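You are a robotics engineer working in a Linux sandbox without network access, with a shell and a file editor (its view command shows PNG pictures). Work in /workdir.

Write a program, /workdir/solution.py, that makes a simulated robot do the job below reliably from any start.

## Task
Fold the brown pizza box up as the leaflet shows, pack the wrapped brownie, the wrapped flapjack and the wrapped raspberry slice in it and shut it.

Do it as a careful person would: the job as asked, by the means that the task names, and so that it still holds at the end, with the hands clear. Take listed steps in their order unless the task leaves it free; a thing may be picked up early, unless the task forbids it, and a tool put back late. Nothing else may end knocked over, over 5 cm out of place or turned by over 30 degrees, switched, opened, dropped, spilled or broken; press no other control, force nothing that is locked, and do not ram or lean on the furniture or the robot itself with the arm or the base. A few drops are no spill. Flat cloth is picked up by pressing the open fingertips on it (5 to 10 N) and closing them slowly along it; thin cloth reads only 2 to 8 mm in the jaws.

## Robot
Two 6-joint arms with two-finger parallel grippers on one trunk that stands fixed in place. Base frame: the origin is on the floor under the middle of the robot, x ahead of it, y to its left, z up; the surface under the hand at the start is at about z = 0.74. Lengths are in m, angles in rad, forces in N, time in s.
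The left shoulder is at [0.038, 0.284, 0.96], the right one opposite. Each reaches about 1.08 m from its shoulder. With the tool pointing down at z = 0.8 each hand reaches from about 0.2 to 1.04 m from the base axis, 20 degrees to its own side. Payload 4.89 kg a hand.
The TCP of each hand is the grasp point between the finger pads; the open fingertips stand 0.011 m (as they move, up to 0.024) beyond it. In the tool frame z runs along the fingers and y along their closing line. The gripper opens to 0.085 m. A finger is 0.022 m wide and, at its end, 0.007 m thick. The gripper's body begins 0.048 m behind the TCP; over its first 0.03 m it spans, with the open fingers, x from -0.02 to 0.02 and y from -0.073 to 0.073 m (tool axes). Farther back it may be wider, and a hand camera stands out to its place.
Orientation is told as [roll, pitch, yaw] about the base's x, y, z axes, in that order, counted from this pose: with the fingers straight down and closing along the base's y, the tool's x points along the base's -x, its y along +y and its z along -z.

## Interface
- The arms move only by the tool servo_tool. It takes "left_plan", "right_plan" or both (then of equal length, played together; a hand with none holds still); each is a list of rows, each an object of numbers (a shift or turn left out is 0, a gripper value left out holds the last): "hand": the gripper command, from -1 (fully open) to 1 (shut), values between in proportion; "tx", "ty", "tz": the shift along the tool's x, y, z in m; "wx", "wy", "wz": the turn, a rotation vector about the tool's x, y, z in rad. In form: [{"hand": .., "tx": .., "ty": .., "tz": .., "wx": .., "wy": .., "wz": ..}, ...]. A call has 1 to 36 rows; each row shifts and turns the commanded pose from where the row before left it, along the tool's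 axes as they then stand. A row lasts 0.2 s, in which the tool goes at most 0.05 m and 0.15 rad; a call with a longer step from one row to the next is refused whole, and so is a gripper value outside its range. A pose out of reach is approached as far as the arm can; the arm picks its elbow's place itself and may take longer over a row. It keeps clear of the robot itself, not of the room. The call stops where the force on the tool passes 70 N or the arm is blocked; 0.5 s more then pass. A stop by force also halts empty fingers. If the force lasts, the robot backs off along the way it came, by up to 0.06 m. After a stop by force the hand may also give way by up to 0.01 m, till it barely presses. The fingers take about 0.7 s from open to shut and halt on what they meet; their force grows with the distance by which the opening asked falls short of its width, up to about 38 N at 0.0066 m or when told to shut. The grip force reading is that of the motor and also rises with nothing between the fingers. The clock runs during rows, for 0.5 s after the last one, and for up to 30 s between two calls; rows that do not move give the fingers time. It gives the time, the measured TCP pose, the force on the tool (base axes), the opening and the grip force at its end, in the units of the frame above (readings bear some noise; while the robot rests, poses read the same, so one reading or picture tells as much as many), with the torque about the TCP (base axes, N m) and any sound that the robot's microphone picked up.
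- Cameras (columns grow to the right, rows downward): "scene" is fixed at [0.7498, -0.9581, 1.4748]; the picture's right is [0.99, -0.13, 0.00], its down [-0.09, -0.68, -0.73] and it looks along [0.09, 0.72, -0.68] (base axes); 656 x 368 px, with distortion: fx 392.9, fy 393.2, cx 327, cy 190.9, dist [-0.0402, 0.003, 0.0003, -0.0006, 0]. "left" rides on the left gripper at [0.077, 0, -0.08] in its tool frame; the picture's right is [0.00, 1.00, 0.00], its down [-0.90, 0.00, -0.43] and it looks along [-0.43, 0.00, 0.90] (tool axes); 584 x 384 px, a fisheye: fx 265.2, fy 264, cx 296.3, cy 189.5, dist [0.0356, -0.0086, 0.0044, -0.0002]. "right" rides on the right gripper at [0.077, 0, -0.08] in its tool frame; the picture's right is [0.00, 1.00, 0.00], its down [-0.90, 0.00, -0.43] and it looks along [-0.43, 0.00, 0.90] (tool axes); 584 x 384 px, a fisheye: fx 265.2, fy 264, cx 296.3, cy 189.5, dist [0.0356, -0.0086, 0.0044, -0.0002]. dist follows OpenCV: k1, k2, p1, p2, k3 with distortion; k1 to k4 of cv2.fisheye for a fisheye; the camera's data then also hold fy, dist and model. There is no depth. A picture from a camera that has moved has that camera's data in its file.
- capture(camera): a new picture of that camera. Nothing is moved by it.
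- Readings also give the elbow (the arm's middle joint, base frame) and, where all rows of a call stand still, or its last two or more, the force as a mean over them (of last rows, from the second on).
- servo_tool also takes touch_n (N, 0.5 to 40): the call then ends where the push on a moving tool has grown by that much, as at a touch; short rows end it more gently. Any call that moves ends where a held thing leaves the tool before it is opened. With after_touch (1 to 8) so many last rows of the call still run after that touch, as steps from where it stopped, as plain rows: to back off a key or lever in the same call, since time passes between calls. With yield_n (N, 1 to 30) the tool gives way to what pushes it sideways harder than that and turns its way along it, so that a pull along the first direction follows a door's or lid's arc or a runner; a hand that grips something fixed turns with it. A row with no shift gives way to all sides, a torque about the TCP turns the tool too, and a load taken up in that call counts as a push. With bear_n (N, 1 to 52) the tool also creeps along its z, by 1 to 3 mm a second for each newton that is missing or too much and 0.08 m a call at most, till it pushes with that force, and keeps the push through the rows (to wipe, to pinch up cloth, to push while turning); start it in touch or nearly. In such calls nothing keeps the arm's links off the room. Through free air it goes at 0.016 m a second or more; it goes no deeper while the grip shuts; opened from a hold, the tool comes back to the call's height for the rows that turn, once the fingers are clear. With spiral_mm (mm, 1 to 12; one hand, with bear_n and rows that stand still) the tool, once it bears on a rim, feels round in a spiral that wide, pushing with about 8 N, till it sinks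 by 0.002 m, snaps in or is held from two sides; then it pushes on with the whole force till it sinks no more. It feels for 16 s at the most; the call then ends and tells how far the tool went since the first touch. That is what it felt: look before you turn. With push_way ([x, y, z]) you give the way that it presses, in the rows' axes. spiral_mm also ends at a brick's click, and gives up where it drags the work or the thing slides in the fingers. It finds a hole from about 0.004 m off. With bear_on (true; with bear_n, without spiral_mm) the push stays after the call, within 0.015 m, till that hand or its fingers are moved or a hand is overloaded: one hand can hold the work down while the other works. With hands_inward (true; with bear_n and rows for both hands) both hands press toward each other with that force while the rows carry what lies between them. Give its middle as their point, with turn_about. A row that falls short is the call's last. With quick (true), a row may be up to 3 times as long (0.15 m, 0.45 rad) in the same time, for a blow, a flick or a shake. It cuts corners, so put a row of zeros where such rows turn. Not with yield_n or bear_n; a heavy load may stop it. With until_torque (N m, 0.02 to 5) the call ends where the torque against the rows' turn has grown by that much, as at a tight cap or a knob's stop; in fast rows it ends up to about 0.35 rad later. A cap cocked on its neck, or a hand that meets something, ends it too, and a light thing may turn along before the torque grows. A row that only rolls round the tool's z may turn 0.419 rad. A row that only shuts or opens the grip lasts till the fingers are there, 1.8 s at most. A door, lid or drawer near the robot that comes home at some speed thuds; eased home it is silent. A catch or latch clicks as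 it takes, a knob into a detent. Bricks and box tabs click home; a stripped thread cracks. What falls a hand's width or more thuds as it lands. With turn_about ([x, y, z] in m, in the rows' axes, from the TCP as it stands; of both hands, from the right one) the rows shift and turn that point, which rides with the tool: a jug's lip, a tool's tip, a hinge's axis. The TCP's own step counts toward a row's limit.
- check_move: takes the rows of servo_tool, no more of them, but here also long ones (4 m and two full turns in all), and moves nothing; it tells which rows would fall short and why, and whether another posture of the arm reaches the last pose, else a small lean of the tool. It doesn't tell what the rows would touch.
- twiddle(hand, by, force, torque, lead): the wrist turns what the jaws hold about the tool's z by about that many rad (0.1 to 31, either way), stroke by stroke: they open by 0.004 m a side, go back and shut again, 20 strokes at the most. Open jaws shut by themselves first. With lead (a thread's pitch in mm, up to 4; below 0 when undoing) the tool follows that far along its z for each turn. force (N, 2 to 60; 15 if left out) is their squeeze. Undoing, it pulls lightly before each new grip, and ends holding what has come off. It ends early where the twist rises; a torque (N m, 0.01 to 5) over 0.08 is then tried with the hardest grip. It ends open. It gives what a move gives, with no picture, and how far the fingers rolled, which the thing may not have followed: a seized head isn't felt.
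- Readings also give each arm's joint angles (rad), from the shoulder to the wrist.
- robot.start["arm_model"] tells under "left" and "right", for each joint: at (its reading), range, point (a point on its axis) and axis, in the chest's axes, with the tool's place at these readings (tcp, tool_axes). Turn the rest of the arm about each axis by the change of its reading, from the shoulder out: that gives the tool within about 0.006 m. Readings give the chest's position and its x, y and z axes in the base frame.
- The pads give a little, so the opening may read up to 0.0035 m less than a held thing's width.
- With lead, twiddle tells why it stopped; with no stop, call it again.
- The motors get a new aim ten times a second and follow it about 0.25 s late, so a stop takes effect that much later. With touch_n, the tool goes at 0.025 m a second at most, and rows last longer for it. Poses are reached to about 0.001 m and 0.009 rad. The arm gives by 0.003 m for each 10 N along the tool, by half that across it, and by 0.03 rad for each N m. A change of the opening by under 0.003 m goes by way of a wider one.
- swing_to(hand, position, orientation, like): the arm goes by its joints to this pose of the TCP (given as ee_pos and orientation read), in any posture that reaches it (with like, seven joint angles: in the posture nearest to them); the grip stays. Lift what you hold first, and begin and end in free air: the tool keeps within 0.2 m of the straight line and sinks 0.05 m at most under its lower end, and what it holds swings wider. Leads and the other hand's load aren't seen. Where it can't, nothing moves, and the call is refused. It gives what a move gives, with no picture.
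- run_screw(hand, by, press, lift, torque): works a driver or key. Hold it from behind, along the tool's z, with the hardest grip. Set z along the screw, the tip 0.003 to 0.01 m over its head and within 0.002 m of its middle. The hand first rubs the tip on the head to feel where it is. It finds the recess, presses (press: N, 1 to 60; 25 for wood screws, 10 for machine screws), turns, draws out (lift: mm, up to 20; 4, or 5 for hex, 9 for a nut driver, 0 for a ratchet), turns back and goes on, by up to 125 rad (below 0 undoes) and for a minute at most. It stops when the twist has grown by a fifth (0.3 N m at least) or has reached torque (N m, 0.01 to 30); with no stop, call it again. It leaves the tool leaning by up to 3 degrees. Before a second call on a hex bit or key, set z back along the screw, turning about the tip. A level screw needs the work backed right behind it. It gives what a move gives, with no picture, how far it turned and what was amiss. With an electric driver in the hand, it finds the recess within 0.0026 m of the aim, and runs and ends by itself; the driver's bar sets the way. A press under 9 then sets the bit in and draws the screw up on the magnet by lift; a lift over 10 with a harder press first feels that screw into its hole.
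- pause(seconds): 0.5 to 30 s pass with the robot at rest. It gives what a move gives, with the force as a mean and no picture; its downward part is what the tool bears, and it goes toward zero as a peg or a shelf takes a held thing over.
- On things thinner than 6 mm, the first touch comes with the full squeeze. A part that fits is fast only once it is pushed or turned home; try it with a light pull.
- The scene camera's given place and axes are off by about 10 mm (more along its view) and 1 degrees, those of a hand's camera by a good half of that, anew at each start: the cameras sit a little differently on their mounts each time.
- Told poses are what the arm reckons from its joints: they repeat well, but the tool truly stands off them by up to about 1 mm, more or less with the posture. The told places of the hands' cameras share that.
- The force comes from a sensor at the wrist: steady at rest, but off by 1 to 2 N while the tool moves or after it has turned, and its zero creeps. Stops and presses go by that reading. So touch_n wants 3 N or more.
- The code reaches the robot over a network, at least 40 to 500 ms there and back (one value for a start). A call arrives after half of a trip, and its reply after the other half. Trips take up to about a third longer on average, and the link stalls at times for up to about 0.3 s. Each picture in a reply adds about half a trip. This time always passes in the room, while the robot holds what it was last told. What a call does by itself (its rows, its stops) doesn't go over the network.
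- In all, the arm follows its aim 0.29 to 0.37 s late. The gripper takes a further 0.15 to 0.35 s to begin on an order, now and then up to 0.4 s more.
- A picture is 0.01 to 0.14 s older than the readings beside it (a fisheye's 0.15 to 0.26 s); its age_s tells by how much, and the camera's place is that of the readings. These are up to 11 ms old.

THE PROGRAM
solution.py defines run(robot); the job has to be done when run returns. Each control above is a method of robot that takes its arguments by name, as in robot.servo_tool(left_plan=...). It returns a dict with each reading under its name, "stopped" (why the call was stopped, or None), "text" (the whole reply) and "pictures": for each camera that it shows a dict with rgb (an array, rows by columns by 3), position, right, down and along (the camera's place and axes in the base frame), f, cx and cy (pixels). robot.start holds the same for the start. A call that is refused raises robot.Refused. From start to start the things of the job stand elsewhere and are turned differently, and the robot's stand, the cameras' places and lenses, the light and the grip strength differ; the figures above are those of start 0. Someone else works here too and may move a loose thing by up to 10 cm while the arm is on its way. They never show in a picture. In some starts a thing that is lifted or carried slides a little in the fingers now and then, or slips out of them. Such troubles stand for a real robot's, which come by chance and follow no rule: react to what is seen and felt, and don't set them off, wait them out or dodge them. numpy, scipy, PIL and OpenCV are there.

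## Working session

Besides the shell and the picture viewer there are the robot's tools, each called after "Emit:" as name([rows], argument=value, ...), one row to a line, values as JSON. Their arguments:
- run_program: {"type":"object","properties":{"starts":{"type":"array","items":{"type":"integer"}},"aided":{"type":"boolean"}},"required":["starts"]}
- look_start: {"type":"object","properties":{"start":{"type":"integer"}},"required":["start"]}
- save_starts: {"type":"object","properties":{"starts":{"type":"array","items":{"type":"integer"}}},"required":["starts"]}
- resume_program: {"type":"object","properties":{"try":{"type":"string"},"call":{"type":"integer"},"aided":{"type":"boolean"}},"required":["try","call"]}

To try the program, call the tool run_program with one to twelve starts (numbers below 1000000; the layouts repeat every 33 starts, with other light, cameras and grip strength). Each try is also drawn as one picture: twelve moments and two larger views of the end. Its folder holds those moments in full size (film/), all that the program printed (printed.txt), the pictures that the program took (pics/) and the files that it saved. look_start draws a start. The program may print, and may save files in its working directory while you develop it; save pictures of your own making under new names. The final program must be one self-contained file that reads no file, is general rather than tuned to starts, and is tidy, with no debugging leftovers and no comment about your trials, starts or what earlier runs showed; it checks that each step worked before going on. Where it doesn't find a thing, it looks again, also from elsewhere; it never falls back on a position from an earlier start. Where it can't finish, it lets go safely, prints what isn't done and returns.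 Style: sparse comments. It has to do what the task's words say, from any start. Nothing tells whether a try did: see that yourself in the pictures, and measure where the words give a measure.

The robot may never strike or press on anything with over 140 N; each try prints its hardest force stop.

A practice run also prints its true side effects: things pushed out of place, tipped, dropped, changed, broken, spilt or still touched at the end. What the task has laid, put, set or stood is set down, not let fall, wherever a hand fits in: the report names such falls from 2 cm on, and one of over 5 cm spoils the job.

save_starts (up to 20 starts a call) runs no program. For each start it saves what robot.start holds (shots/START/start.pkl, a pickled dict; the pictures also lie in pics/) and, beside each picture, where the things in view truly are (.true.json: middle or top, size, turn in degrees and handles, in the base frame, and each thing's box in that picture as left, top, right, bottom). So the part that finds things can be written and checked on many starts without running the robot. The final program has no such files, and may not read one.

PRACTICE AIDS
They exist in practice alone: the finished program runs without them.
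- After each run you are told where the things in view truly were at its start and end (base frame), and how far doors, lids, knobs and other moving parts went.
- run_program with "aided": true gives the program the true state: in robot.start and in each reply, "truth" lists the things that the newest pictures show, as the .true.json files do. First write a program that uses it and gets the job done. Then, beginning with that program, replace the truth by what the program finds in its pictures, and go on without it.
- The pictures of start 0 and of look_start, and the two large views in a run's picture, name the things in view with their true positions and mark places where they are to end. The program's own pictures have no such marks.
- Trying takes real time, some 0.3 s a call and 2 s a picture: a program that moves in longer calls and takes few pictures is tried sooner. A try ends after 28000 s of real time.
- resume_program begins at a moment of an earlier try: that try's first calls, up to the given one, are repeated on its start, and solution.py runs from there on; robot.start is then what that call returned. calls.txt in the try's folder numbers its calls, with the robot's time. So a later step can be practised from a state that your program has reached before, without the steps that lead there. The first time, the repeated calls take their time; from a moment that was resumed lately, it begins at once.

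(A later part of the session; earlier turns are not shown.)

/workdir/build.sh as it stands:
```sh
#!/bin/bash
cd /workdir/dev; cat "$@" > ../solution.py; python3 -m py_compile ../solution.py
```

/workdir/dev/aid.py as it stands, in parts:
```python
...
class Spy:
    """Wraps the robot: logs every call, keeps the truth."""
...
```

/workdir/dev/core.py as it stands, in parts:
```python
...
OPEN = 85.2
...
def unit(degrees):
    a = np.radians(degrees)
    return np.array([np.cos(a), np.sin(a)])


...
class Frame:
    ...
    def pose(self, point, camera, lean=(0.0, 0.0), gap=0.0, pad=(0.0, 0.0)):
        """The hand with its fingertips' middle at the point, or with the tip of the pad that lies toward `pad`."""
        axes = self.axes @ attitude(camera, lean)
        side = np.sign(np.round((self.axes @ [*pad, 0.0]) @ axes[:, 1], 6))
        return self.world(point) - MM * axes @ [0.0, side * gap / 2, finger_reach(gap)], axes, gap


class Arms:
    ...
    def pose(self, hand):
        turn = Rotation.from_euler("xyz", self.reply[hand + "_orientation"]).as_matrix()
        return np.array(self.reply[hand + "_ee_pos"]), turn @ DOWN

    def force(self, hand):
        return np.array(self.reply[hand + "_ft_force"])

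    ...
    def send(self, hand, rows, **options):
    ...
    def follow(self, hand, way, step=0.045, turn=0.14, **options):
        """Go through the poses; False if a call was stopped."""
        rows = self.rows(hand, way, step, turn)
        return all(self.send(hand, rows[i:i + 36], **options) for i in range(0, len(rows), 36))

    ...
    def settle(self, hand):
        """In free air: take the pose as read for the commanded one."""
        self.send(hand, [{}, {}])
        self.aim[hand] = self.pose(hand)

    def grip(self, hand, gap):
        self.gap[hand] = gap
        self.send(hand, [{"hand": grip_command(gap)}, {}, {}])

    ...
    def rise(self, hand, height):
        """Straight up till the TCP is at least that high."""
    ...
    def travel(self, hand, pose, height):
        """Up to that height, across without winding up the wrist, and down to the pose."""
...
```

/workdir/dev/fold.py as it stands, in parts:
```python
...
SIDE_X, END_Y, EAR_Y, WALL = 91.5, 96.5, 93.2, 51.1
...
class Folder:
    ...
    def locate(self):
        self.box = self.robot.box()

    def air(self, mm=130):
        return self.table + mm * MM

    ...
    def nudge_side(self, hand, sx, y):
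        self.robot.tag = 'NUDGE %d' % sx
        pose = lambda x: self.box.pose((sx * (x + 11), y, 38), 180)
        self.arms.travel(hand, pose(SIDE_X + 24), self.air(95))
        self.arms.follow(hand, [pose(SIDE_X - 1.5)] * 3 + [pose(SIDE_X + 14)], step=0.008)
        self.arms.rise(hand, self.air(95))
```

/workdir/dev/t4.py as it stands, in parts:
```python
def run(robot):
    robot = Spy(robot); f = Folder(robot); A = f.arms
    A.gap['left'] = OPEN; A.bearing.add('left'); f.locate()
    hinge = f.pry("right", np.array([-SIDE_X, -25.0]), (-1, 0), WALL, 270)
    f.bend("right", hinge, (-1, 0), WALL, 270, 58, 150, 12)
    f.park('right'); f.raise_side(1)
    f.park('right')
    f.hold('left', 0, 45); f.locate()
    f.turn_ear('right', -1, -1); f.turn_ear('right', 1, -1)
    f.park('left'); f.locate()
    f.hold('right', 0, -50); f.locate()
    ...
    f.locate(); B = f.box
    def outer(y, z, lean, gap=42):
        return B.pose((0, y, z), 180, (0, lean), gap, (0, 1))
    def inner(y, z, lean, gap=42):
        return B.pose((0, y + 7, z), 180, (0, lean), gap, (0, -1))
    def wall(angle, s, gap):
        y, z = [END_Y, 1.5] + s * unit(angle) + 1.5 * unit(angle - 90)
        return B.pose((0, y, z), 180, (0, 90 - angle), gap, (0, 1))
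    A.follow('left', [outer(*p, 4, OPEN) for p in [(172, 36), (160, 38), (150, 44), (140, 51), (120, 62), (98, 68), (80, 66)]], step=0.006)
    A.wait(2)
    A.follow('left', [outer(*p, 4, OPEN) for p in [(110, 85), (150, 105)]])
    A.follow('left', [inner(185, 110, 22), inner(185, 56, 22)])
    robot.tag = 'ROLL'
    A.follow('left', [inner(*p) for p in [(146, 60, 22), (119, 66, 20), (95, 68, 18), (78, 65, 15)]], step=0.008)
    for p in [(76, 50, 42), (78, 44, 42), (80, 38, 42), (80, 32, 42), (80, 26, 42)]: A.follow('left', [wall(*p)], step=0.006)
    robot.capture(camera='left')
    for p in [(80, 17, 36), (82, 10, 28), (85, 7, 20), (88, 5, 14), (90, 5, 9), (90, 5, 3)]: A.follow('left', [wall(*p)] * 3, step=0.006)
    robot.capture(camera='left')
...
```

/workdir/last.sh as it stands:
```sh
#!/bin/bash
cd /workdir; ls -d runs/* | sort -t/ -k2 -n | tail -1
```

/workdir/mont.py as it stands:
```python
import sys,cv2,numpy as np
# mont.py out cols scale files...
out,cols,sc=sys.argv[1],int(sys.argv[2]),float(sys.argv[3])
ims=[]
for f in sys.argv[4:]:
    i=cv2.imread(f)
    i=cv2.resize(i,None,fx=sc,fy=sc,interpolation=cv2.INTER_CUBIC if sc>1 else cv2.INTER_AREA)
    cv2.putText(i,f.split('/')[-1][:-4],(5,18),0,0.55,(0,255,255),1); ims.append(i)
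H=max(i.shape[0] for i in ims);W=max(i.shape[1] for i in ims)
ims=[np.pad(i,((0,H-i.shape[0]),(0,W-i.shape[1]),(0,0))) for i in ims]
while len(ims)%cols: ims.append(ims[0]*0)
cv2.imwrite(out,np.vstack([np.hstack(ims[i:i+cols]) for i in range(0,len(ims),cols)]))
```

Emit:
resume_program(try="022_start22", call=27, aided=true)

```text
start 22: the program crashed; ended at 252 s after 69 calls; force stops 0; side effects: bake box is still touched; picture: runs/025_start22/film.png
truly, at the start (base frame, m): brown pizza box middle [0.745, -0.111, 0.741], turned -179.0 degrees; wrapped brownie middle [0.742, 0.171, 0.751], turned -93.0 degrees; brown pizza box inside top [0.745, -0.113, 0.743], turned -179.0 degrees; wrapped flapjack middle [0.827, 0.169, 0.751], turned 63.0 degrees; wrapped raspberry slice middle [0.949, -0.035, 0.751], turned -70.0 degrees; brown pizza box right back ear middle [0.631, -0.236, 0.741], turned to 0.0 degrees (shut 90.0, open 0.0); brown pizza box back wall middle [0.748, -0.233, 0.741], turned to -0.0 degrees (shut 90.0, open 0.0); brown pizza box right lid wing middle [0.644, -0.356, 0.741], turned to 0.0 degrees (shut 90.0, open 0.0); brown pizza box right side middle [0.628, -0.114, 0.741], turned to 0.0 degrees (shut 90.0, open 0.0); brown pizza box inner wall middle [0.741, 0.068, 0.741], turned to 0.0 degrees (shut 90.0, open 0.0); brown pizza box lid middle [0.751, -0.35, 0.741], turned to 0.0 degrees (shut 90.0, open 0.0); brown pizza box right front ear middle [0.625, 0.009, 0.741], turned to -0.0 degrees (shut 90.0, open 0.0); brown pizza box wall top middle [0.742, 0.04, 0.741], turned to -0.0 degrees (shut 90.0, open 0.0); brown pizza box front wall middle [0.742, 0.011, 0.741], turned to -0.0 degrees (shut 90.0,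 open 0.0); brown pizza box left back ear middle [0.865, -0.23, 0.741], turned to 0.0 degrees (shut 90.0, open 0.0); brown pizza box left lid wing middle [0.858, -0.351, 0.741], turned to 0.0 degrees (shut 90.0, open 0.0)
truly, at the end (base frame, m): brown pizza box middle [0.755, -0.076, 0.741], turned -179.0 degrees; wrapped brownie middle [0.72, 0.289, 0.751], turned 90.0 degrees; brown pizza box inside top [0.755, -0.078, 0.743], turned -179.0 degrees; wrapped flapjack middle [0.8, 0.29, 0.751], turned -90.0 degrees; wrapped raspberry slice middle [0.949, -0.035, 0.751], turned -70.0 degrees; brown pizza box back wall middle [0.756, -0.199, 0.741], turned to 0.3 degrees (shut 90.0, open 0.0); brown pizza box left back ear middle [0.824, -0.168, 0.771], turned to 91.3 degrees (shut 90.0, open 0.0); brown pizza box right back ear middle [0.689, -0.17, 0.771], turned to 90.2 degrees (shut 90.0, open 0.0); brown pizza box left front ear middle [0.82, 0.018, 0.772], turned to 89.7 degrees (shut 90.0, open 0.0); brown pizza box left side middle [0.85, -0.075, 0.767], turned to 80.1 degrees (shut 90.0, open 0.0); brown pizza box right side middle [0.659, -0.078, 0.767], turned to 81.4 degrees (shut 90.0, open 0.0); brown pizza box right front ear middle [0.687, 0.015, 0.771], turned to 92.0 degrees (shut 90.0, open 0.0); brown pizza box front wall middle [0.753, 0.046, 0.742], turned to 0.1 degrees (shut 90.0, open 0.0); brown pizza box wall top middle [0.753, 0.075, 0.742], turned to -0.0 degrees (shut 90.0, open 0.0); brown pizza box lid middle [0.758, -0.316, 0.742], turned to -0.3 degrees (shut 90.0, open 0.0); brown pizza box inner wall middle [0.752, 0.103, 0.742], turned to -0.0 degrees (shut 90.0, open 0.0)
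truly, parts that move: brown pizza box right back ear turns from 90 (shut) to 0 (open) degrees: 0 at the start, -18.3 to 153 on the way, 90.2 at the end; brown pizza box back wall turns from 90 (shut) to 0 (open) degrees: -0 at the start, -0 to 0.3 on the way, 0.3 at the end; brown pizza box right lid wing turns from 90 (shut) to 0 (open) degrees: 0 at the start, 0 to 0.1 on the way, 0.1 at the end; brown pizza box right side turns from 90 (shut) to 0 (open) degrees: 0 at the start, 0 to 142.7 on the way, 81.4 at the end; brown pizza box inner wall turns from 90 (shut) to 0 (open) degrees: 0 at the start, 0 to 0 on the way, -0 at the end; brown pizza box lid turns from 90 (shut) to 0 (open) degrees: 0 at the start, -0.3 to 0 on the way, -0.3 at the end; brown pizza box right front ear turns from 90 (shut) to 0 (open) degrees: -0 at the start, -18.3 to 156.3 on the way, 92 at the end; brown pizza box wall top turns from 90 (shut) to 0 (open) degrees: -0 at the start, -0 to -0 on the way, -0 at the end
Traceback (most recent call last):
  File "solution.py", line 359, in run
    f.nudge_side('left', 1, 60); f.nudge_side('left', -1, 60)
    ~~~~~~~~~~~~^^^^^^^^^^^^^^^
  File "solution.py", line 343, in nudge_side
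    self.arms.travel(hand, pose(SIDE_X + 24), self.air(95))
    ~~~~~~~~~~~~~~~~^^^^^^^^^^^^^^^^^^^^^^^^^^^^^^^^^^^^^^^
  File "solution.py", line 188, in travel
    raise Trouble(f"the {hand} hand did not get to {np.round(goal, 3)}")
<run_path>.Trouble: the left hand did not get to [ 0.9 -0.   0.8]
```

```bash
cd /workdir && cat $(./last.sh)/log.txt | grep -E '=|[A-Z]{3}|stop|click' | cut -c1-200; python3 mont.py tmp/m.png 3 0.75 $(./last.sh)/p*.png
```

```text
#4 72s R(-99.0,-24.1,2.6) F(-11,5,4) w86 box=(748,-75,741)-179/t0
#5 73s R(-98.1,-24.5,2.4) F(-12,4,4) w86 box=(749,-75,741)-179/t0
#6 76s R(-80.0,-25.4,38.3) F(-13,2,5) w86 box=(751,-75,741)-179/t0 RS=45
#7 80s R(-12.7,-24.4,29.8) F(-4,5,8) w86 RS=141 RBE=-11 RFE=-11
#8 93s box=(752,-75,741)-179/t0 RS=143 RBE=-18 RFE=-18
#9 95s R(-60.4,-24.5,43.3) F(2,5,-3) w85 RS=85 RBE=-7 RFE=-7
#13 103s SIDE 1 L(37.2,50.3,95.1) F(1,-3,0) w85
#21 116s R(99.3,-24.6,3.4) F(16,6,-2) w86 box=(752,-76,741)-179/t0
#22 119s R(81.0,-25.2,41.3) F(13,4,2) w86 LS=49
#23 123s R(15.8,-24.7,31.6) F(8,5,6) w86 LS=139 LFE=-8 LBE=-8
#24 136s LS=141 LFE=-14 LBE=-14
#25 139s R(61.1,-24.4,43.3) F(2,5,-2) w85 LS=84 LBE=-1 LFE=-1
#34 155s EAR -1 -1 R(-123.4,-129.8,10.3) F(0,0,0) w0
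#36 161s R(-62.8,-63.9,10.2) F(1,-1,0) w0 box=(753,-76,741)-179/t0 RBE=153 RS=83
#37 167s RS=82
#38 170s R(-58.4,-116.4,9.7) F(-1,2,0) w0 RBE=90
#40 174s EAR 1 -1 R(124.3,-132.2,9.7) F(1,-0,0) w0
#42 180s R(63.7,-63.1,10.3) F(-1,0,0) w0 LBE=154 LS=82
#43 186s LBE=155 LS=80
#44 189s R(58.9,-115.8,10.3) F(-2,2,1) w0 LBE=91
#53 210s EAR -1 1 L(-125.0,131.6,9.0) F(1,-0,1) w0
#54 211s L(-124.2,131.1,10.0) F(1,0,1) w0 box=(754,-76,741)-179/t0
#55 216s L(-64.3,63.9,9.4) F(-0,-0,0) w0 RFE=156
#57 225s L(-59.2,116.0,9.7) F(-1,-2,1) w0 RFE=92 RS=81
#59 229s EAR 1 1 L(124.0,131.0,9.4) F(0,-1,1) w0
#60 233s L(63.8,63.2,9.3) F(-1,0,1) w0 LFE=153
#61 240s LFE=152
#62 243s L(58.8,116.2,9.3) F(-0,-1,1) w0 LFE=90
#64 246s NUDGE 1 L(121.6,63.4,70.1) F(0,-0,1) w0 left hand out of reach, approached as far as the arm can: row 5 (row 5: joint 3 at its end (1 is at the should
#69 252s L(121.7,62.8,70.6) F(1,-0,1) w0 box=(755,-76,741)-179/t0[ WARN:0@0.009] global loadsave.cpp:275 findDecoder imread_('runs/025_start22/p*.png'): can't open/read file: check file path/integrity
Traceback (most recent call last):
  File "/workdir/mont.py", line 7, in <module>
    i=cv2.resize(i,None,fx=sc,fy=sc,interpolation=cv2.INTER_CUBIC if sc>1 else cv2.INTER_AREA)
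cv2.error: OpenCV(4.12.0) /io/opencv/modules/imgproc/src/resize.cpp:4208: error: (-215:Assertion failed) !ssize.empty() in function 'resize'
```

View /workdir/tmp/m.png

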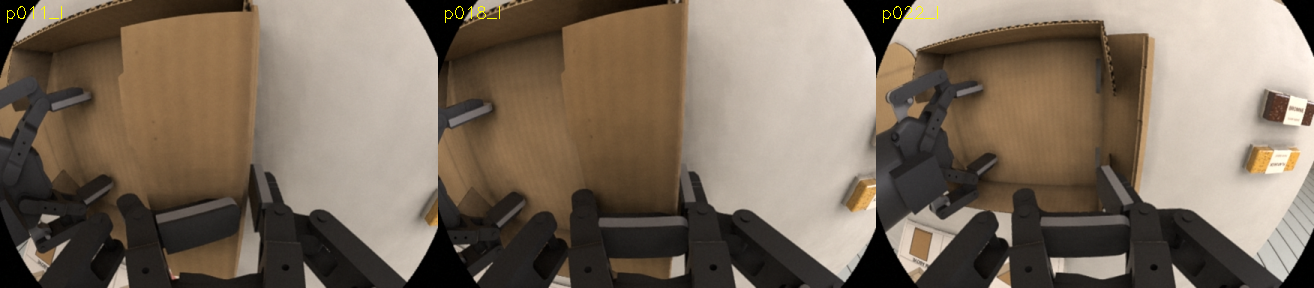

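```bash
cd /workdir && sed -i 's/self.box.pose((sx \* (x + 11), y, 38), 180)/self.box.pose((sx * (x + 11), y, 38), 180, (0, 22 * OUTWARD[hand]))/' dev/fold.py && python3 - <<'EOF'
s=open('/workdir/dev/t4.py').read()
i=s.index("    A.gap['left'] = OPEN"); j=s.index("    f.nudge_side")
s=s[:i]+"    A.gap['left'] = 0; A.bearing.add('right'); A.settle('left'); f.locate()\n"+s[j:]
open('/workdir/dev/t6.py','w').write(s)
EOF
./build.sh core.py aid.py fold.py t6.py
```

```text
(no output)
```

Emit:
resume_program(try="025_start22", call=90, aided=true)

```text
start 22: the program ran to its end; ended at 300 s after 33 calls; force stops 0; side effects: bake box is still touched; picture: runs/026_start22/film.png
truly, at the start (base frame, m): brown pizza box middle [0.745, -0.111, 0.741], turned -179.0 degrees; wrapped brownie middle [0.742, 0.171, 0.751], turned -93.0 degrees; brown pizza box inside top [0.745, -0.113, 0.743], turned -179.0 degrees; wrapped flapjack middle [0.827, 0.169, 0.751], turned 63.0 degrees; wrapped raspberry slice middle [0.949, -0.035, 0.751], turned -70.0 degrees; brown pizza box right back ear middle [0.631, -0.236, 0.741], turned to 0.0 degrees (shut 90.0, open 0.0); brown pizza box back wall middle [0.748, -0.233, 0.741], turned to -0.0 degrees (shut 90.0, open 0.0); brown pizza box right lid wing middle [0.644, -0.356, 0.741], turned to 0.0 degrees (shut 90.0, open 0.0); brown pizza box right side middle [0.628, -0.114, 0.741], turned to 0.0 degrees (shut 90.0, open 0.0); brown pizza box inner wall middle [0.741, 0.068, 0.741], turned to 0.0 degrees (shut 90.0, open 0.0); brown pizza box lid middle [0.751, -0.35, 0.741], turned to 0.0 degrees (shut 90.0, open 0.0); brown pizza box right front ear middle [0.625, 0.009, 0.741], turned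 to -0.0 degrees (shut 90.0, open 0.0); brown pizza box wall top middle [0.742, 0.04, 0.741], turned to -0.0 degrees (shut 90.0, open 0.0); brown pizza box front wall middle [0.742, 0.011, 0.741], turned to -0.0 degrees (shut 90.0, open 0.0); brown pizza box left back ear middle [0.865, -0.23, 0.741], turned to 0.0 degrees (shut 90.0, open 0.0); brown pizza box left lid wing middle [0.858, -0.351, 0.741], turned to 0.0 degrees (shut 90.0, open 0.0)
truly, at the end (base frame, m): brown pizza box middle [0.755, -0.077, 0.741], turned -179.0 degrees; wrapped brownie middle [0.72, 0.289, 0.751], turned 90.0 degrees; brown pizza box inside top [0.755, -0.079, 0.743], turned -179.0 degrees; wrapped flapjack middle [0.8, 0.29, 0.751], turned -90.0 degrees; wrapped raspberry slice middle [0.949, -0.035, 0.751], turned -70.0 degrees; brown pizza box back wall middle [0.757, -0.199, 0.742], turned to 0.4 degrees (shut 90.0, open 0.0); brown pizza box left back ear middle [0.822, -0.169, 0.77], turned to 91.2 degrees (shut 90.0, open 0.0); brown pizza box right back ear middle [0.692, -0.171, 0.769], turned to 90.1 degrees (shut 90.0, open 0.0); brown pizza box right side middle [0.662, -0.078, 0.767], turned to 85.3 degrees (shut 90.0, open 0.0); brown pizza box left side middle [0.849, -0.076, 0.767], turned to 84.4 degrees (shut 90.0, open 0.0); brown pizza box right front ear middle [0.69, 0.014, 0.769], turned to 91.9 degrees (shut 90.0, open 0.0); brown pizza box left front ear middle [0.819, 0.017, 0.77], turned to 89.6 degrees (shut 90.0, open 0.0); brown pizza box front wall middle [0.754, 0.045, 0.742], turned to 0.8 degrees (shut 90.0, open 0.0); brown pizza box inner wall middle [0.753, 0.095, 0.761], turned to 46.0 degrees (shut 90.0, open 0.0); brown pizza box wall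 top middle [0.753, 0.074, 0.742], turned to -0.2 degrees (shut 90.0, open 0.0); brown pizza box lid middle [0.759, -0.316, 0.742], turned to -0.4 degrees (shut 90.0, open 0.0)
truly, parts that move: brown pizza box right back ear turns from 90 (shut) to 0 (open) degrees: 0 at the start, -18.3 to 153 on the way, 90.1 at the end; brown pizza box back wall turns from 90 (shut) to 0 (open) degrees: -0 at the start, -0 to 0.4 on the way, 0.4 at the end; brown pizza box right lid wing turns from 90 (shut) to 0 (open) degrees: 0 at the start, 0 to 0.1 on the way, 0.1 at the end; brown pizza box right side turns from 90 (shut) to 0 (open) degrees: 0 at the start, 0 to 142.7 on the way, 85.3 at the end; brown pizza box inner wall turns from 90 (shut) to 0 (open) degrees: 0 at the start, 0 to 46 on the way, 46 at the end; brown pizza box lid turns from 90 (shut) to 0 (open) degrees: 0 at the start, -0.4 to 0 on the way, -0.4 at the end; brown pizza box right front ear turns from 90 (shut) to 0 (open) degrees: -0 at the start, -18.3 to 156.3 on the way, 91.9 at the end; brown pizza box wall top turns from 90 (shut) to 0 (open) degrees: -0 at the start, -0.2 to 12.5 on the way, -0.2 at the end
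```

```bash
cd /workdir && cat $(./last.sh)/log.txt | grep -E '=|[A-Z]{3}|stop|click' | cut -c1-200; python3 mont.py tmp/m.png 3 0.75 $(./last.sh)/p*.png
```

```text
#2 247s NUDGE 1 L(126.5,59.4,38.7) F(-1,-1,1) w0
#4 251s L(116.2,60.1,38.0) F(-1,-1,1) w0 LS=84
#6 254s NUDGE -1 L(-126.6,59.7,38.3) F(-1,-1,1) w0 box=(755,-76,741)-179/t0
#7 256s L(-116.1,59.1,38.4) F(-0,-1,1) w0 RS=85
#9 260s PRY L(-0.7,166.6,12.9) F(0,-1,1) w85
#12 265s L(0.9,141.6,40.8) F(-2,13,11) w86 box=(755,-77,741)-179/t0 IW=37 WT=12
#13 270s L(0.2,37.1,69.2) F(0,-0,0) w85 FW=1 WT=0 IW=46
#17 280s ROLL L(-0.4,104.8,59.5) F(-0,-0,1) w41
```

View /workdir/tmp/m.png

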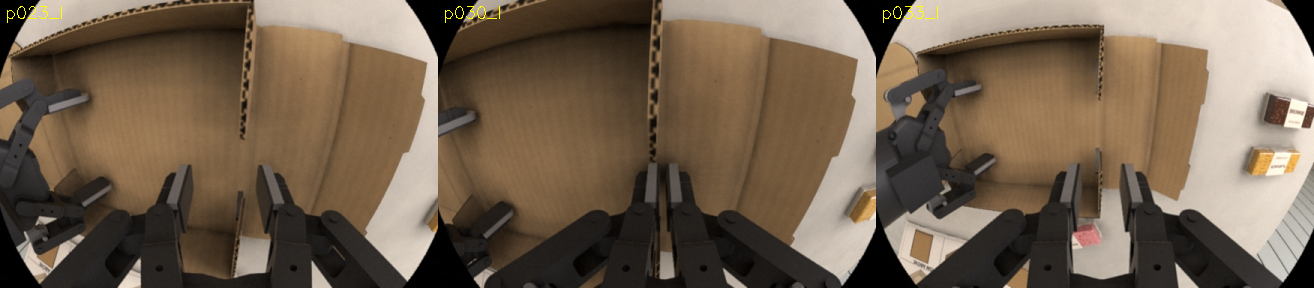

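```bash
cd /workdir && python3 - <<'EOF'
s=open('/workdir/dev/t6.py').read()
s=s.replace("    f.nudge_side('left', 1, 60); f.nudge_side('left', -1, 60)\n","")
s=s.replace("""    A.follow('left', [outer(*p, 4, OPEN) for p in [(172, 36), (160, 38), (150, 44), (140, 51), (120, 62), (98, 68), (80, 66)]], step=0.006)
""","""    A.follow('left', [outer(*p, 4, OPEN) for p in [(172, 34), (160, 29), (153, 27)]], step=0.005)
    A.follow('left', [outer(*([END_Y, 1.5] + 57 * unit(a) + 27 * unit(a + 90)), 4, OPEN) for a in np.linspace(0, 78, 20)])
""")
open('/workdir/dev/t6.py','w').write(s)
EOF
./build.sh core.py aid.py fold.py t6.py
```

```text
(no output)
```

Emit:
resume_program(try="026_start22", call=98, aided=true)

```text
start 22: the program ran to its end; ended at 308 s after 27 calls; force stops 0; side effects: bake box is still touched; picture: runs/027_start22/film.png
truly, at the start (base frame, m): brown pizza box middle [0.745, -0.111, 0.741], turned -179.0 degrees; wrapped brownie middle [0.742, 0.171, 0.751], turned -93.0 degrees; brown pizza box inside top [0.745, -0.113, 0.743], turned -179.0 degrees; wrapped flapjack middle [0.827, 0.169, 0.751], turned 63.0 degrees; wrapped raspberry slice middle [0.949, -0.035, 0.751], turned -70.0 degrees; brown pizza box right back ear middle [0.631, -0.236, 0.741], turned to 0.0 degrees (shut 90.0, open 0.0); brown pizza box back wall middle [0.748, -0.233, 0.741], turned to -0.0 degrees (shut 90.0, open 0.0); brown pizza box right lid wing middle [0.644, -0.356, 0.741], turned to 0.0 degrees (shut 90.0, open 0.0); brown pizza box right side middle [0.628, -0.114, 0.741], turned to 0.0 degrees (shut 90.0, open 0.0); brown pizza box inner wall middle [0.741, 0.068, 0.741], turned to 0.0 degrees (shut 90.0, open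 0.0); brown pizza box lid middle [0.751, -0.35, 0.741], turned to 0.0 degrees (shut 90.0, open 0.0); brown pizza box right front ear middle [0.625, 0.009, 0.741], turned to -0.0 degrees (shut 90.0, open 0.0); brown pizza box wall top middle [0.742, 0.04, 0.741], turned to -0.0 degrees (shut 90.0, open 0.0); brown pizza box front wall middle [0.742, 0.011, 0.741], turned to -0.0 degrees (shut 90.0, open 0.0); brown pizza box left back ear middle [0.865, -0.23, 0.741], turned to 0.0 degrees (shut 90.0, open 0.0); brown pizza box left lid wing middle [0.858, -0.351, 0.741], turned to 0.0 degrees (shut 90.0, open 0.0)
truly, at the end (base frame, m): brown pizza box middle [0.756, -0.077, 0.741], turned -179.0 degrees; wrapped brownie middle [0.72, 0.289, 0.751], turned 90.0 degrees; brown pizza box inside top [0.756, -0.078, 0.743], turned -179.0 degrees; wrapped flapjack middle [0.8, 0.29, 0.751], turned -90.0 degrees; wrapped raspberry slice middle [0.949, -0.035, 0.751], turned -70.0 degrees; brown pizza box back wall middle [0.757, -0.199, 0.742], turned to 0.5 degrees (shut 90.0, open 0.0); brown pizza box inner wall middle [0.754, 0.029, 0.799], turned to 73.2 degrees (shut 90.0, open 0.0); brown pizza box right back ear middle [0.692, -0.171, 0.769], turned to 90.1 degrees (shut 90.0, open 0.0); brown pizza box left back ear middle [0.823, -0.168, 0.769], turned to 91.2 degrees (shut 90.0, open 0.0); brown pizza box wall top middle [0.754, 0.052, 0.785], turned to 31.1 degrees (shut 90.0, open 0.0); brown pizza box right side middle [0.662, -0.078, 0.767], turned to 85.3 degrees (shut 90.0, open 0.0); brown pizza box left side middle [0.85, -0.075, 0.767], turned to 84.5 degrees (shut 90.0, open 0.0); brown pizza box front wall middle [0.754, 0.036, 0.762], turned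 to 52.1 degrees (shut 90.0, open 0.0); brown pizza box right front ear middle [0.69, 0.016, 0.769], turned to 88.8 degrees (shut 90.0, open 0.0); brown pizza box left front ear middle [0.819, 0.018, 0.77], turned to 88.8 degrees (shut 90.0, open 0.0); brown pizza box lid middle [0.759, -0.316, 0.742], turned to -0.5 degrees (shut 90.0, open 0.0)
truly, parts that move: brown pizza box right back ear turns from 90 (shut) to 0 (open) degrees: 0 at the start, 0 to 90.2 on the way, 90.1 at the end; brown pizza box back wall turns from 90 (shut) to 0 (open) degrees: -0 at the start, -0 to 0.5 on the way, 0.5 at the end; brown pizza box right lid wing turns from 90 (shut) to 0 (open) degrees: 0 at the start, 0 to 0 on the way, 0 at the end; brown pizza box right side turns from 90 (shut) to 0 (open) degrees: 0 at the start, 0 to 87.9 on the way, 85.3 at the end; brown pizza box inner wall turns from 90 (shut) to 0 (open) degrees: 0 at the start, 0 to 129.1 on the way, 73.2 at the end; brown pizza box lid turns from 90 (shut) to 0 (open) degrees: 0 at the start, -0.5 to 0 on the way, -0.5 at the end; brown pizza box right front ear turns from 90 (shut) to 0 (open) degrees: -0 at the start, -0 to 92 on the way, 88.8 at the end; brown pizza box wall top turns from 90 (shut) to 0 (open) degrees: -0 at the start, -0 to 58.4 on the way, 31.1 at the end
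```

```bash
cd /workdir && cat $(./last.sh)/log.txt | cut -c1-200; python3 mont.py tmp/m.png 3 0.75 $(./last.sh)/p*.png
```

```text
#1 259s L(636.0,-18.7,812.3) F(-1,-1,1) w0
#2 261s PRY L(0.3,166.6,13.5) F(0,-1,1) w85
#3 262s L(0.8,166.6,7.0) F(-0,-0,1) w85
#4 263s L(0.8,159.7,2.5) F(-2,15,4) w86
#5 266s L(1.3,141.4,41.1) F(-2,12,10) w86 box=(755,-77,741)-179/t0 IW=35 WT=14
#6 268s L(0.6,111.6,31.0) F(1,3,3) w85 IW=85 WT=8
#7 273s L(0.7,39.9,67.2) F(-0,2,3) w85 WT=10 FW=72
#8 276s
#9 277s L(0.4,107.5,108.1) F(1,-1,1) w85 IW=46 WT=2 FW=37
#10 279s L(0.9,211.1,49.2) F(-0,-1,1) w41
#11 283s ROLL L(0.4,105.5,60.9) F(0,1,3) w41 WT=7 IW=68 FW=85
#12 285s L(0.7,90.6,55.8) F(1,1,4) w42 WT=9 IW=75 FW=91 LFE=91
#13 286s L(0.7,86.7,51.1) F(-0,-0,6) w42 WT=10 IW=86
#14 287s L(0.8,83.7,44.9) F(2,-1,6) w43 WT=12 IW=98 FW=90 LFE=90
#15 289s L(0.7,82.7,39.7) F(2,0,6) w43 IW=108 FW=85 RFE=91 LFE=89
#16 291s L(0.7,81.2,33.8) F(1,-2,7) w43 WT=11 IW=120 FW=88 RFE=89 LS=86 RS=86
#17 0s p017_l
#18 294s L(1.0,82.1,30.6) F(-3,-3,19) w40 WT=19 IW=129 FW=90 RFE=90 LFE=90 LS=87 RS=87
#19 296s L(1.5,86.4,22.4) F(2,0,10) w25 WT=40 IW=123
#20 298s L(-0.0,87.6,10.0) F(-0,-2,2) w21 box=(756,-77,741)-179/t0 LS=88 RS=88 stopped in row 3 (left hand): the held thing left the tool; the commanded pose is now the measured one
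#21 300s L(-0.2,90.8,8.0) F(1,-3,2) w15 IW=120 WT=52
#22 303s L(0.1,92.6,6.4) F(0,-3,1) w11 IW=121 WT=56 stopped in row 3 (left hand): the held thing left the tool; the commanded pose is now the measured one
#23 305s L(-0.0,93.7,5.9) F(3,-12,1) w9 WT=58
#24 0s p024_l
#25 307s L(0.3,94.0,7.9) F(1,-2,2) w25 IW=119 WT=50
#26 308s L(-0.1,94.3,106.3) F(0,-0,1) w25 IW=73 WT=31 RS=85 LS=84 FW=52 RFE=89 LFE=89
#27 0s p027_l
```

View /workdir/tmp/m.png

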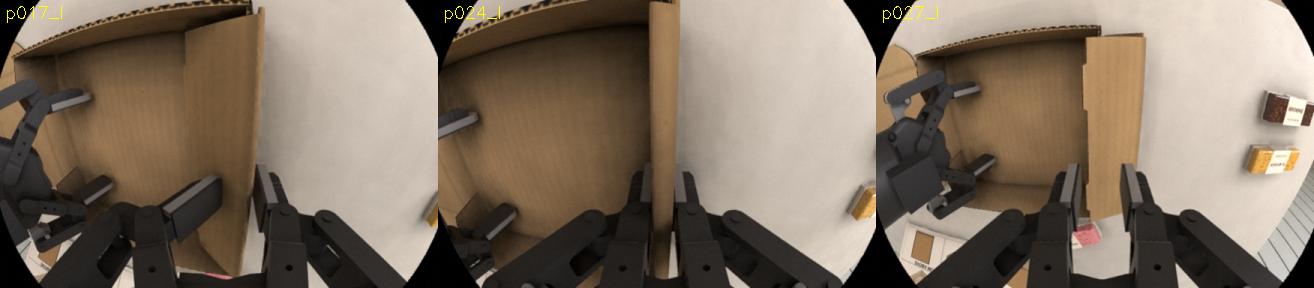

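```bash
cd /workdir && cat > dev/t7.py <<'EOF'

def run(robot):
    robot = Spy(robot); f = Folder(robot); A = f.arms
    A.gap['left'] = OPEN; A.bearing.add('right'); A.send('left', [{}]); f.locate(); B = f.box
    X = -40
    def inner(y, z, lean, gap):
        return B.pose((X, y, z), 180, (0, lean), gap, (0, -1))
    A.follow('left', [inner(192, 110, 22, 48), inner(192, 56, 22, 48)])
    robot.tag = 'ROLL'
    A.follow('left', [inner(*p, 22, 48) for p in [(153, 60), (126, 66), (102, 70), (80, 72), (58, 69)]], step=0.008)
    for y, z, lean in [(55, 57, 22), (58, 47, 22), (63, 38, 20), (69, 30, 16), (76, 24, 10), (82, 20, 4), (88, 16, 0)]:
        gap = (99.5 - y) / np.cos(np.radians(lean))
        A.follow('left', [inner(y, z, lean, gap)] * 2, step=0.005)
        if z == 38: robot.capture(camera='left')
    robot.tag = 'PRESS'
    def top(z): return B.pose((58, 92, z), 180, (0, -20), 0)
    A.rise('right', f.air(95)); A.travel('right', top(72), f.air(110))
    robot.capture(camera='scene')
    for z in (60, 56, 53, 50, 47, 44, 41, 38):
        A.follow('right', [top(z)], step=0.004)
        if A.force('right')[2] > 48: break
    robot.capture(camera='right')
    A.follow('right', [top(60), top(90)])
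    A.follow('left', [B.pose((X, 93, 16), 180, gap=25)] * 3)
    A.rise('left', f.air()); robot.capture(camera='left')
EOF
./build.sh core.py aid.py fold.py t7.py
```

```text
(no output)
```

Emit:
resume_program(try="027_start22", call=107, aided=true)

```text
start 22: the program ran to its end; ended at 319 s after 29 calls; force stops 0; side effects: bake box front is still touched; bake box inner is still touched; picture: runs/028_start22/film.png
truly, at the start (base frame, m): brown pizza box middle [0.745, -0.111, 0.741], turned -179.0 degrees; wrapped brownie middle [0.742, 0.171, 0.751], turned -93.0 degrees; brown pizza box inside top [0.745, -0.113, 0.743], turned -179.0 degrees; wrapped flapjack middle [0.827, 0.169, 0.751], turned 63.0 degrees; wrapped raspberry slice middle [0.949, -0.035, 0.751], turned -70.0 degrees; brown pizza box right back ear middle [0.631, -0.236, 0.741], turned to 0.0 degrees (shut 90.0, open 0.0); brown pizza box back wall middle [0.748, -0.233, 0.741], turned to -0.0 degrees (shut 90.0, open 0.0); brown pizza box right lid wing middle [0.644, -0.356, 0.741], turned to 0.0 degrees (shut 90.0, open 0.0); brown pizza box right side middle [0.628, -0.114, 0.741], turned to 0.0 degrees (shut 90.0, open 0.0); brown pizza box inner wall middle [0.741, 0.068, 0.741], turned to 0.0 degrees (shut 90.0, open 0.0); brown pizza box lid middle [0.751, -0.35, 0.741], turned to 0.0 degrees (shut 90.0, open 0.0); brown pizza box right front ear middle [0.625, 0.009, 0.741], turned to -0.0 degrees (shut 90.0, open 0.0); brown pizza box wall top middle [0.742, 0.04, 0.741], turned to -0.0 degrees (shut 90.0, open 0.0); brown pizza box front wall middle [0.742, 0.011, 0.741], turned to -0.0 degrees (shut 90.0, open 0.0); brown pizza box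 left back ear middle [0.865, -0.23, 0.741], turned to 0.0 degrees (shut 90.0, open 0.0); brown pizza box left lid wing middle [0.858, -0.351, 0.741], turned to 0.0 degrees (shut 90.0, open 0.0)
truly, at the end (base frame, m): brown pizza box middle [0.75, -0.062, 0.798], turned -175.0 degrees; wrapped brownie middle [0.72, 0.289, 0.751], turned 90.0 degrees; brown pizza box inside top [0.75, -0.064, 0.799], turned -175.0 degrees; wrapped flapjack middle [0.8, 0.29, 0.751], turned -90.0 degrees; wrapped raspberry slice middle [0.949, -0.035, 0.751], turned -70.0 degrees; brown pizza box right front ear middle [0.692, 0.023, 0.851], turned to 89.5 degrees (shut 90.0, open 0.0); brown pizza box wall top middle [0.759, 0.027, 0.86], turned to 50.2 degrees (shut 90.0, open 0.0); brown pizza box inner wall middle [0.755, 0.015, 0.839], turned to 103.9 degrees (shut 90.0, open 0.0); brown pizza box front wall middle [0.752, 0.032, 0.834], turned to 88.3 degrees (shut 90.0, open 0.0); brown pizza box left side middle [0.846, -0.057, 0.798], turned to 87.9 degrees (shut 90.0, open 0.0); brown pizza box right side middle [0.668, -0.072, 0.847], turned to 87.9 degrees (shut 90.0, open 0.0); brown pizza box left back ear middle [0.823, -0.151, 0.796], turned to 90.8 degrees (shut 90.0, open 0.0); brown pizza box right back ear middle [0.701, -0.162, 0.829], turned to 89.8 degrees (shut 90.0, open 0.0); brown pizza box back wall middle [0.756, -0.183, 0.785], turned to 2.2 degrees (shut 90.0, open 0.0); brown pizza box lid middle [0.765, -0.3, 0.779], turned to 2.2 degrees (shut 90.0, open 0.0); brown pizza box left lid wing middle [0.868, -0.295, 0.75], turned to 0.3 degrees (shut 90.0, open 0.0)
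truly, parts that move: brown pizza box right back ear turns from 90 (shut) to 0 (open) degrees: 0 at the start, 0 to 90.2 on the way, 89.8 at the end; brown pizza box back wall turns from 90 (shut) to 0 (open) degrees: -0 at the start, -0.8 to 2.2 on the way, 2.2 at the end; brown pizza box right lid wing turns from 90 (shut) to 0 (open) degrees: 0 at the start, 0 to 0 on the way, 0 at the end; brown pizza box right side turns from 90 (shut) to 0 (open) degrees: 0 at the start, 0 to 88.3 on the way, 87.9 at the end; brown pizza box inner wall turns from 90 (shut) to 0 (open) degrees: 0 at the start, 0 to 127.8 on the way, 103.9 at the end; brown pizza box lid turns from 90 (shut) to 0 (open) degrees: 0 at the start, -0.4 to 2.2 on the way, 2.2 at the end; brown pizza box right front ear turns from 90 (shut) to 0 (open) degrees: -0 at the start, -0 to 92 on the way, 89.5 at the end; brown pizza box wall top turns from 90 (shut) to 0 (open) degrees: -0 at the start, -0 to 69.9 on the way, 50.2 at the end
```

```bash
cd /workdir && cat $(./last.sh)/log.txt | cut -c1-200; python3 mont.py tmp/m.png 2 0.9 $(./last.sh)/p*.png
```

```text
#1 278s L(753.6,29.9,847.9) F(0,-0,1) w85
#2 280s L(-39.7,213.7,47.5) F(-1,-1,1) w48
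#3 285s ROLL L(-39.8,80.6,61.0) F(-0,0,2) w48 IW=67 WT=7 FW=90
#4 286s L(-39.4,77.9,48.9) F(-1,-0,3) w48 WT=10 IW=82
#5 288s L(-39.2,79.0,40.2) F(0,-1,4) w44 WT=11 IW=96 FW=89
#6 291s L(-39.5,81.0,32.3) F(-1,-2,4) w39 RFE=90 WT=10 IW=113 FW=87 LFE=89
#7 0s p007_l LS=85
#8 292s L(-39.7,83.5,27.0) F(0,-3,4) w31 IW=126 FW=90 RS=86 LFE=90 LS=86
#9 294s L(-39.5,85.4,24.8) F(0,-6,6) w25 WT=19 IW=128
#10 296s L(-39.6,88.4,22.7) F(-0,-5,6) w19 WT=34 IW=125 RS=87 LS=87
#11 298s L(-40.0,90.9,15.9) F(2,-6,1) w14 IW=124 WT=46 RS=88 LS=88 stopped in row 2 (left hand): the held thing left the tool; the commanded pose is now the measured one
#12 300s PRESS R(-2.9,-48.2,60.7) F(1,7,-2) w85 box=(756,-75,741)-179/t0 IW=122 WT=51
#13 301s R(-2.8,-48.1,60.4) F(1,7,-2) w85 box=(756,-76,741)-179/t0 WT=52
#14 305s R(58.0,90.6,74.6) F(-0,-5,5) w0 box=(757,-74,741)-179/t0 IW=121 WT=53
#15 306s R(58.5,91.7,71.8) F(1,-6,5) w0 WT=54
#16 0s p016_s
#17 308s R(57.9,91.8,60.3) F(3,-6,6) w0 IW=120
#18 309s R(58.2,91.9,56.7) F(3,-6,7) w0 WT=55
#19 310s R(58.2,92.0,56.1) F(1,-5,12) w0
#20 311s R(58.3,91.9,55.8) F(3,-5,16) w0
#21 312s R(58.5,92.3,55.6) F(-1,-8,21) w0 box=(757,-74,742)-179/t0 IW=119 WT=56
#22 313s R(58.6,92.0,54.7) F(-3,-7,25) w0 IW=114 WT=62
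#23 314s R(58.5,92.1,54.0) F(-2,-7,28) w0 IW=107 WT=70 BW=-1
#24 315s R(58.6,92.1,53.8) F(-4,-7,33) w0
#25 0s p025_r
#26 316s R(58.5,92.5,85.8) F(3,-6,-4) w0 box=(758,-75,743)-179/t1 IW=112 WT=64 BW=0
#27 318s L(-38.7,95.1,17.9) F(-4,4,5) w25 box=(757,-68,741)-179/t0 IW=104 WT=52 FW=88
#28 319s L(-40.7,96.0,101.1) F(-5,5,-7) w25 box=(750,-62,798)-175/t17 WT=50 BW=2 LID=2
#29 0s p029_l
```

View /workdir/tmp/m.png

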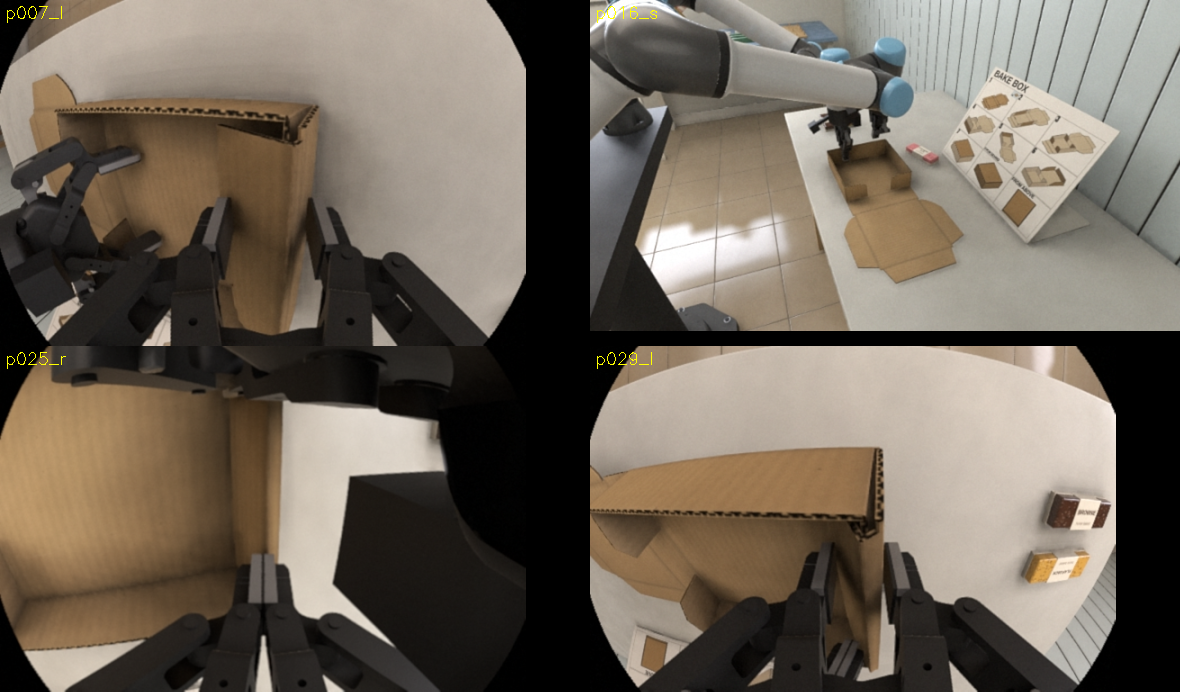

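```bash
cd /workdir && python3 - <<'EOF'
s=open('/workdir/dev/t7.py').read()
s=s.replace("X = -40","X = -46")
s=s.replace("return B.pose((X, y, z), 180, (0, lean), gap, (0, -1))","return B.pose((X, y, z), 180, (-6, lean), gap, (0, -1))")
s=s.replace("        if z == 38: robot.capture(camera='left')\n","")
s=s.replace("    robot.tag = 'PRESS'\n","""    for k in range(3):
        A.gap['left'] = 0
        if A.follow('left', [B.pose((X, 93.2, 14), 180, (-6, 0), 8.5)] * 4): break
    robot.tag = 'PRESS'
""")
s=s.replace("B.pose((58, 92, z), 180, (0, -20), 0)","B.pose((64, 88, z), 270, (0, -20), 0)")
s=s.replace("(60, 56, 53, 50, 47, 44, 41, 38)","(60, 54, 50, 47, 44, 41, 38, 35, 32)")
s=s.replace("A.follow('left', [B.pose((X, 93, 16), 180, gap=25)] * 3)","A.grip('left', 40)")
open('/workdir/dev/t7.py','w').write(s)
EOF
./build.sh core.py aid.py fold.py t7.py
```

```text
(no output)
```

Emit:
resume_program(try="027_start22", call=107, aided=true)

```text
start 22: the program ran to its end; ended at 321 s after 29 calls; force stops 0; side effects: none; picture: runs/029_start22/film.png
truly, at the start (base frame, m): brown pizza box middle [0.745, -0.111, 0.741], turned -179.0 degrees; wrapped brownie middle [0.742, 0.171, 0.751], turned -93.0 degrees; brown pizza box inside top [0.745, -0.113, 0.743], turned -179.0 degrees; wrapped flapjack middle [0.827, 0.169, 0.751], turned 63.0 degrees; wrapped raspberry slice middle [0.949, -0.035, 0.751], turned -70.0 degrees; brown pizza box right back ear middle [0.631, -0.236, 0.741], turned to 0.0 degrees (shut 90.0, open 0.0); brown pizza box back wall middle [0.748, -0.233, 0.741], turned to -0.0 degrees (shut 90.0, open 0.0); brown pizza box right lid wing middle [0.644, -0.356, 0.741], turned to 0.0 degrees (shut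 90.0, open 0.0); brown pizza box right side middle [0.628, -0.114, 0.741], turned to 0.0 degrees (shut 90.0, open 0.0); brown pizza box inner wall middle [0.741, 0.068, 0.741], turned to 0.0 degrees (shut 90.0, open 0.0); brown pizza box lid middle [0.751, -0.35, 0.741], turned to 0.0 degrees (shut 90.0, open 0.0); brown pizza box right front ear middle [0.625, 0.009, 0.741], turned to -0.0 degrees (shut 90.0, open 0.0); brown pizza box wall top middle [0.742, 0.04, 0.741], turned to -0.0 degrees (shut 90.0, open 0.0); brown pizza box front wall middle [0.742, 0.011, 0.741], turned to -0.0 degrees (shut 90.0, open 0.0); brown pizza box left back ear middle [0.865, -0.23, 0.741], turned to 0.0 degrees (shut 90.0, open 0.0); brown pizza box left lid wing middle [0.858, -0.351, 0.741], turned to 0.0 degrees (shut 90.0, open 0.0)
truly, at the end (base frame, m): brown pizza box middle [0.756, -0.076, 0.742], turned -179.0 degrees; wrapped brownie middle [0.72, 0.289, 0.751], turned 90.0 degrees; brown pizza box inside top [0.756, -0.078, 0.743], turned -179.0 degrees; wrapped flapjack middle [0.8, 0.29, 0.751], turned -90.0 degrees; wrapped raspberry slice middle [0.949, -0.035, 0.751], turned -70.0 degrees; brown pizza box left front ear middle [0.817, 0.018, 0.768], turned to 89.6 degrees (shut 90.0, open 0.0); brown pizza box wall top middle [0.755, 0.018, 0.793], turned to 80.7 degrees (shut 90.0, open 0.0); brown pizza box inner wall middle [0.755, 0.014, 0.768], turned to 98.4 degrees (shut 90.0, open 0.0); brown pizza box front wall middle [0.755, 0.021, 0.767], turned to 89.5 degrees (shut 90.0, open 0.0); brown pizza box left side middle [0.848, -0.075, 0.767], turned to 88.9 degrees (shut 90.0, open 0.0); brown pizza box right side middle [0.664, -0.077, 0.767],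 turned to 88.9 degrees (shut 90.0, open 0.0); brown pizza box left back ear middle [0.821, -0.168, 0.768], turned to 91.2 degrees (shut 90.0, open 0.0); brown pizza box right back ear middle [0.694, -0.17, 0.768], turned to 90.1 degrees (shut 90.0, open 0.0); brown pizza box back wall middle [0.758, -0.198, 0.742], turned to -0.2 degrees (shut 90.0, open 0.0); brown pizza box lid middle [0.76, -0.315, 0.741], turned to 0.1 degrees (shut 90.0, open 0.0); brown pizza box left lid wing middle [0.867, -0.317, 0.742], turned to 0.0 degrees (shut 90.0, open 0.0)
truly, parts that move: brown pizza box right back ear turns from 90 (shut) to 0 (open) degrees: 0 at the start, 0 to 90.2 on the way, 90.1 at the end; brown pizza box back wall turns from 90 (shut) to 0 (open) degrees: -0 at the start, -0.9 to 0.4 on the way, -0.2 at the end; brown pizza box right lid wing turns from 90 (shut) to 0 (open) degrees: 0 at the start, 0 to 0 on the way, 0 at the end; brown pizza box right side turns from 90 (shut) to 0 (open) degrees: 0 at the start, 0 to 88.9 on the way, 88.9 at the end; brown pizza box inner wall turns from 90 (shut) to 0 (open) degrees: 0 at the start, 0 to 125 on the way, 98.4 at the end; brown pizza box lid turns from 90 (shut) to 0 (open) degrees: 0 at the start, -0.4 to 0.1 on the way, 0.1 at the end; brown pizza box right front ear turns from 90 (shut) to 0 (open) degrees: -0 at the start, -0 to 92 on the way, 89.6 at the end; brown pizza box wall top turns from 90 (shut) to 0 (open) degrees: -0 at the start, -0 to 82.4 on the way, 80.7 at the end
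```

```bash
cd /workdir && cat $(./last.sh)/log.txt | cut -c1-200; python3 mont.py tmp/m.png 3 0.7 $(./last.sh)/p*.png
```

```text
#1 278s L(753.6,29.9,847.9) F(0,-0,1) w85
#2 280s L(-45.3,214.0,47.4) F(-0,-0,2) w48
#3 285s ROLL L(-45.2,80.7,60.5) F(-0,1,3) w48 IW=70 WT=8 FW=90
#4 286s L(-45.4,77.8,48.6) F(0,0,4) w48 WT=10 IW=84 LFE=91
#5 288s L(-45.4,78.7,39.5) F(1,-1,5) w44 WT=11 IW=97 LFE=90
#6 290s L(-45.5,81.6,31.8) F(-0,-0,4) w39 RFE=91 WT=10 IW=115 FW=89
#7 291s L(-45.1,83.3,27.5) F(1,-3,6) w30 RFE=90 WT=13 IW=125 FW=90 RS=86 LS=85
#8 293s L(-45.2,87.4,24.4) F(1,-3,6) w28 WT=25 LS=86
#9 296s L(-45.8,88.1,20.2) F(3,-6,1) w20 WT=35 RS=87 LS=87 stopped in row 2 (left hand): the held thing left the tool; the commanded pose is now the measured one
#10 298s L(-45.9,92.0,17.8) F(1,-3,2) w12 IW=120 WT=53 RS=88 LS=88 stopped in row 3 (left hand): the held thing left the tool; the commanded pose is now the measured one
#11 299s L(-45.7,93.5,16.8) F(-0,-2,8) w9 box=(756,-77,741)-179/t0 IW=121 WT=58
#12 301s PRESS R(-2.4,-48.4,60.7) F(1,7,-3) w85 IW=120 WT=60
#13 302s R(-2.2,-48.3,60.8) F(1,7,-2) w85 IW=119
#14 304s R(63.3,88.1,71.9) F(1,7,-2) w0
#15 0s p015_s
#16 306s R(63.5,87.7,60.0) F(1,6,-2) w0
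#17 308s R(63.3,87.7,56.0) F(1,7,0) w0 box=(756,-77,742)-179/t0
#18 309s R(63.3,88.0,55.6) F(-2,6,8) w0 WT=61
#19 310s R(63.4,88.1,55.5) F(-3,5,12) w0 IW=118
#20 311s R(63.6,88.2,55.0) F(-5,5,17) w0 IW=117 WT=63
#21 312s R(63.6,88.3,54.3) F(-6,4,21) w0 box=(756,-77,742)-179/t1 IW=110 WT=70 BW=-1
#22 313s R(63.9,88.0,53.5) F(-7,3,25) w0 box=(756,-76,742)-179/t1 IW=100 WT=80 LS=89 RS=89 heard: click, click
#23 314s R(64.0,88.1,53.4) F(-6,3,30) w0
#24 315s R(64.0,88.2,53.3) F(-8,3,35) w0 IW=99 WT=81
#25 0s p025_r
#26 316s R(63.3,87.9,89.8) F(1,7,-2) w0 box=(756,-76,742)-179/t0 IW=98 WT=82 BW=0
#27 319s L(-46.5,94.8,15.9) F(1,0,1) w40 WT=81
#28 320s L(-46.0,94.5,106.8) F(1,-0,1) w40
#29 0s p029_l
```

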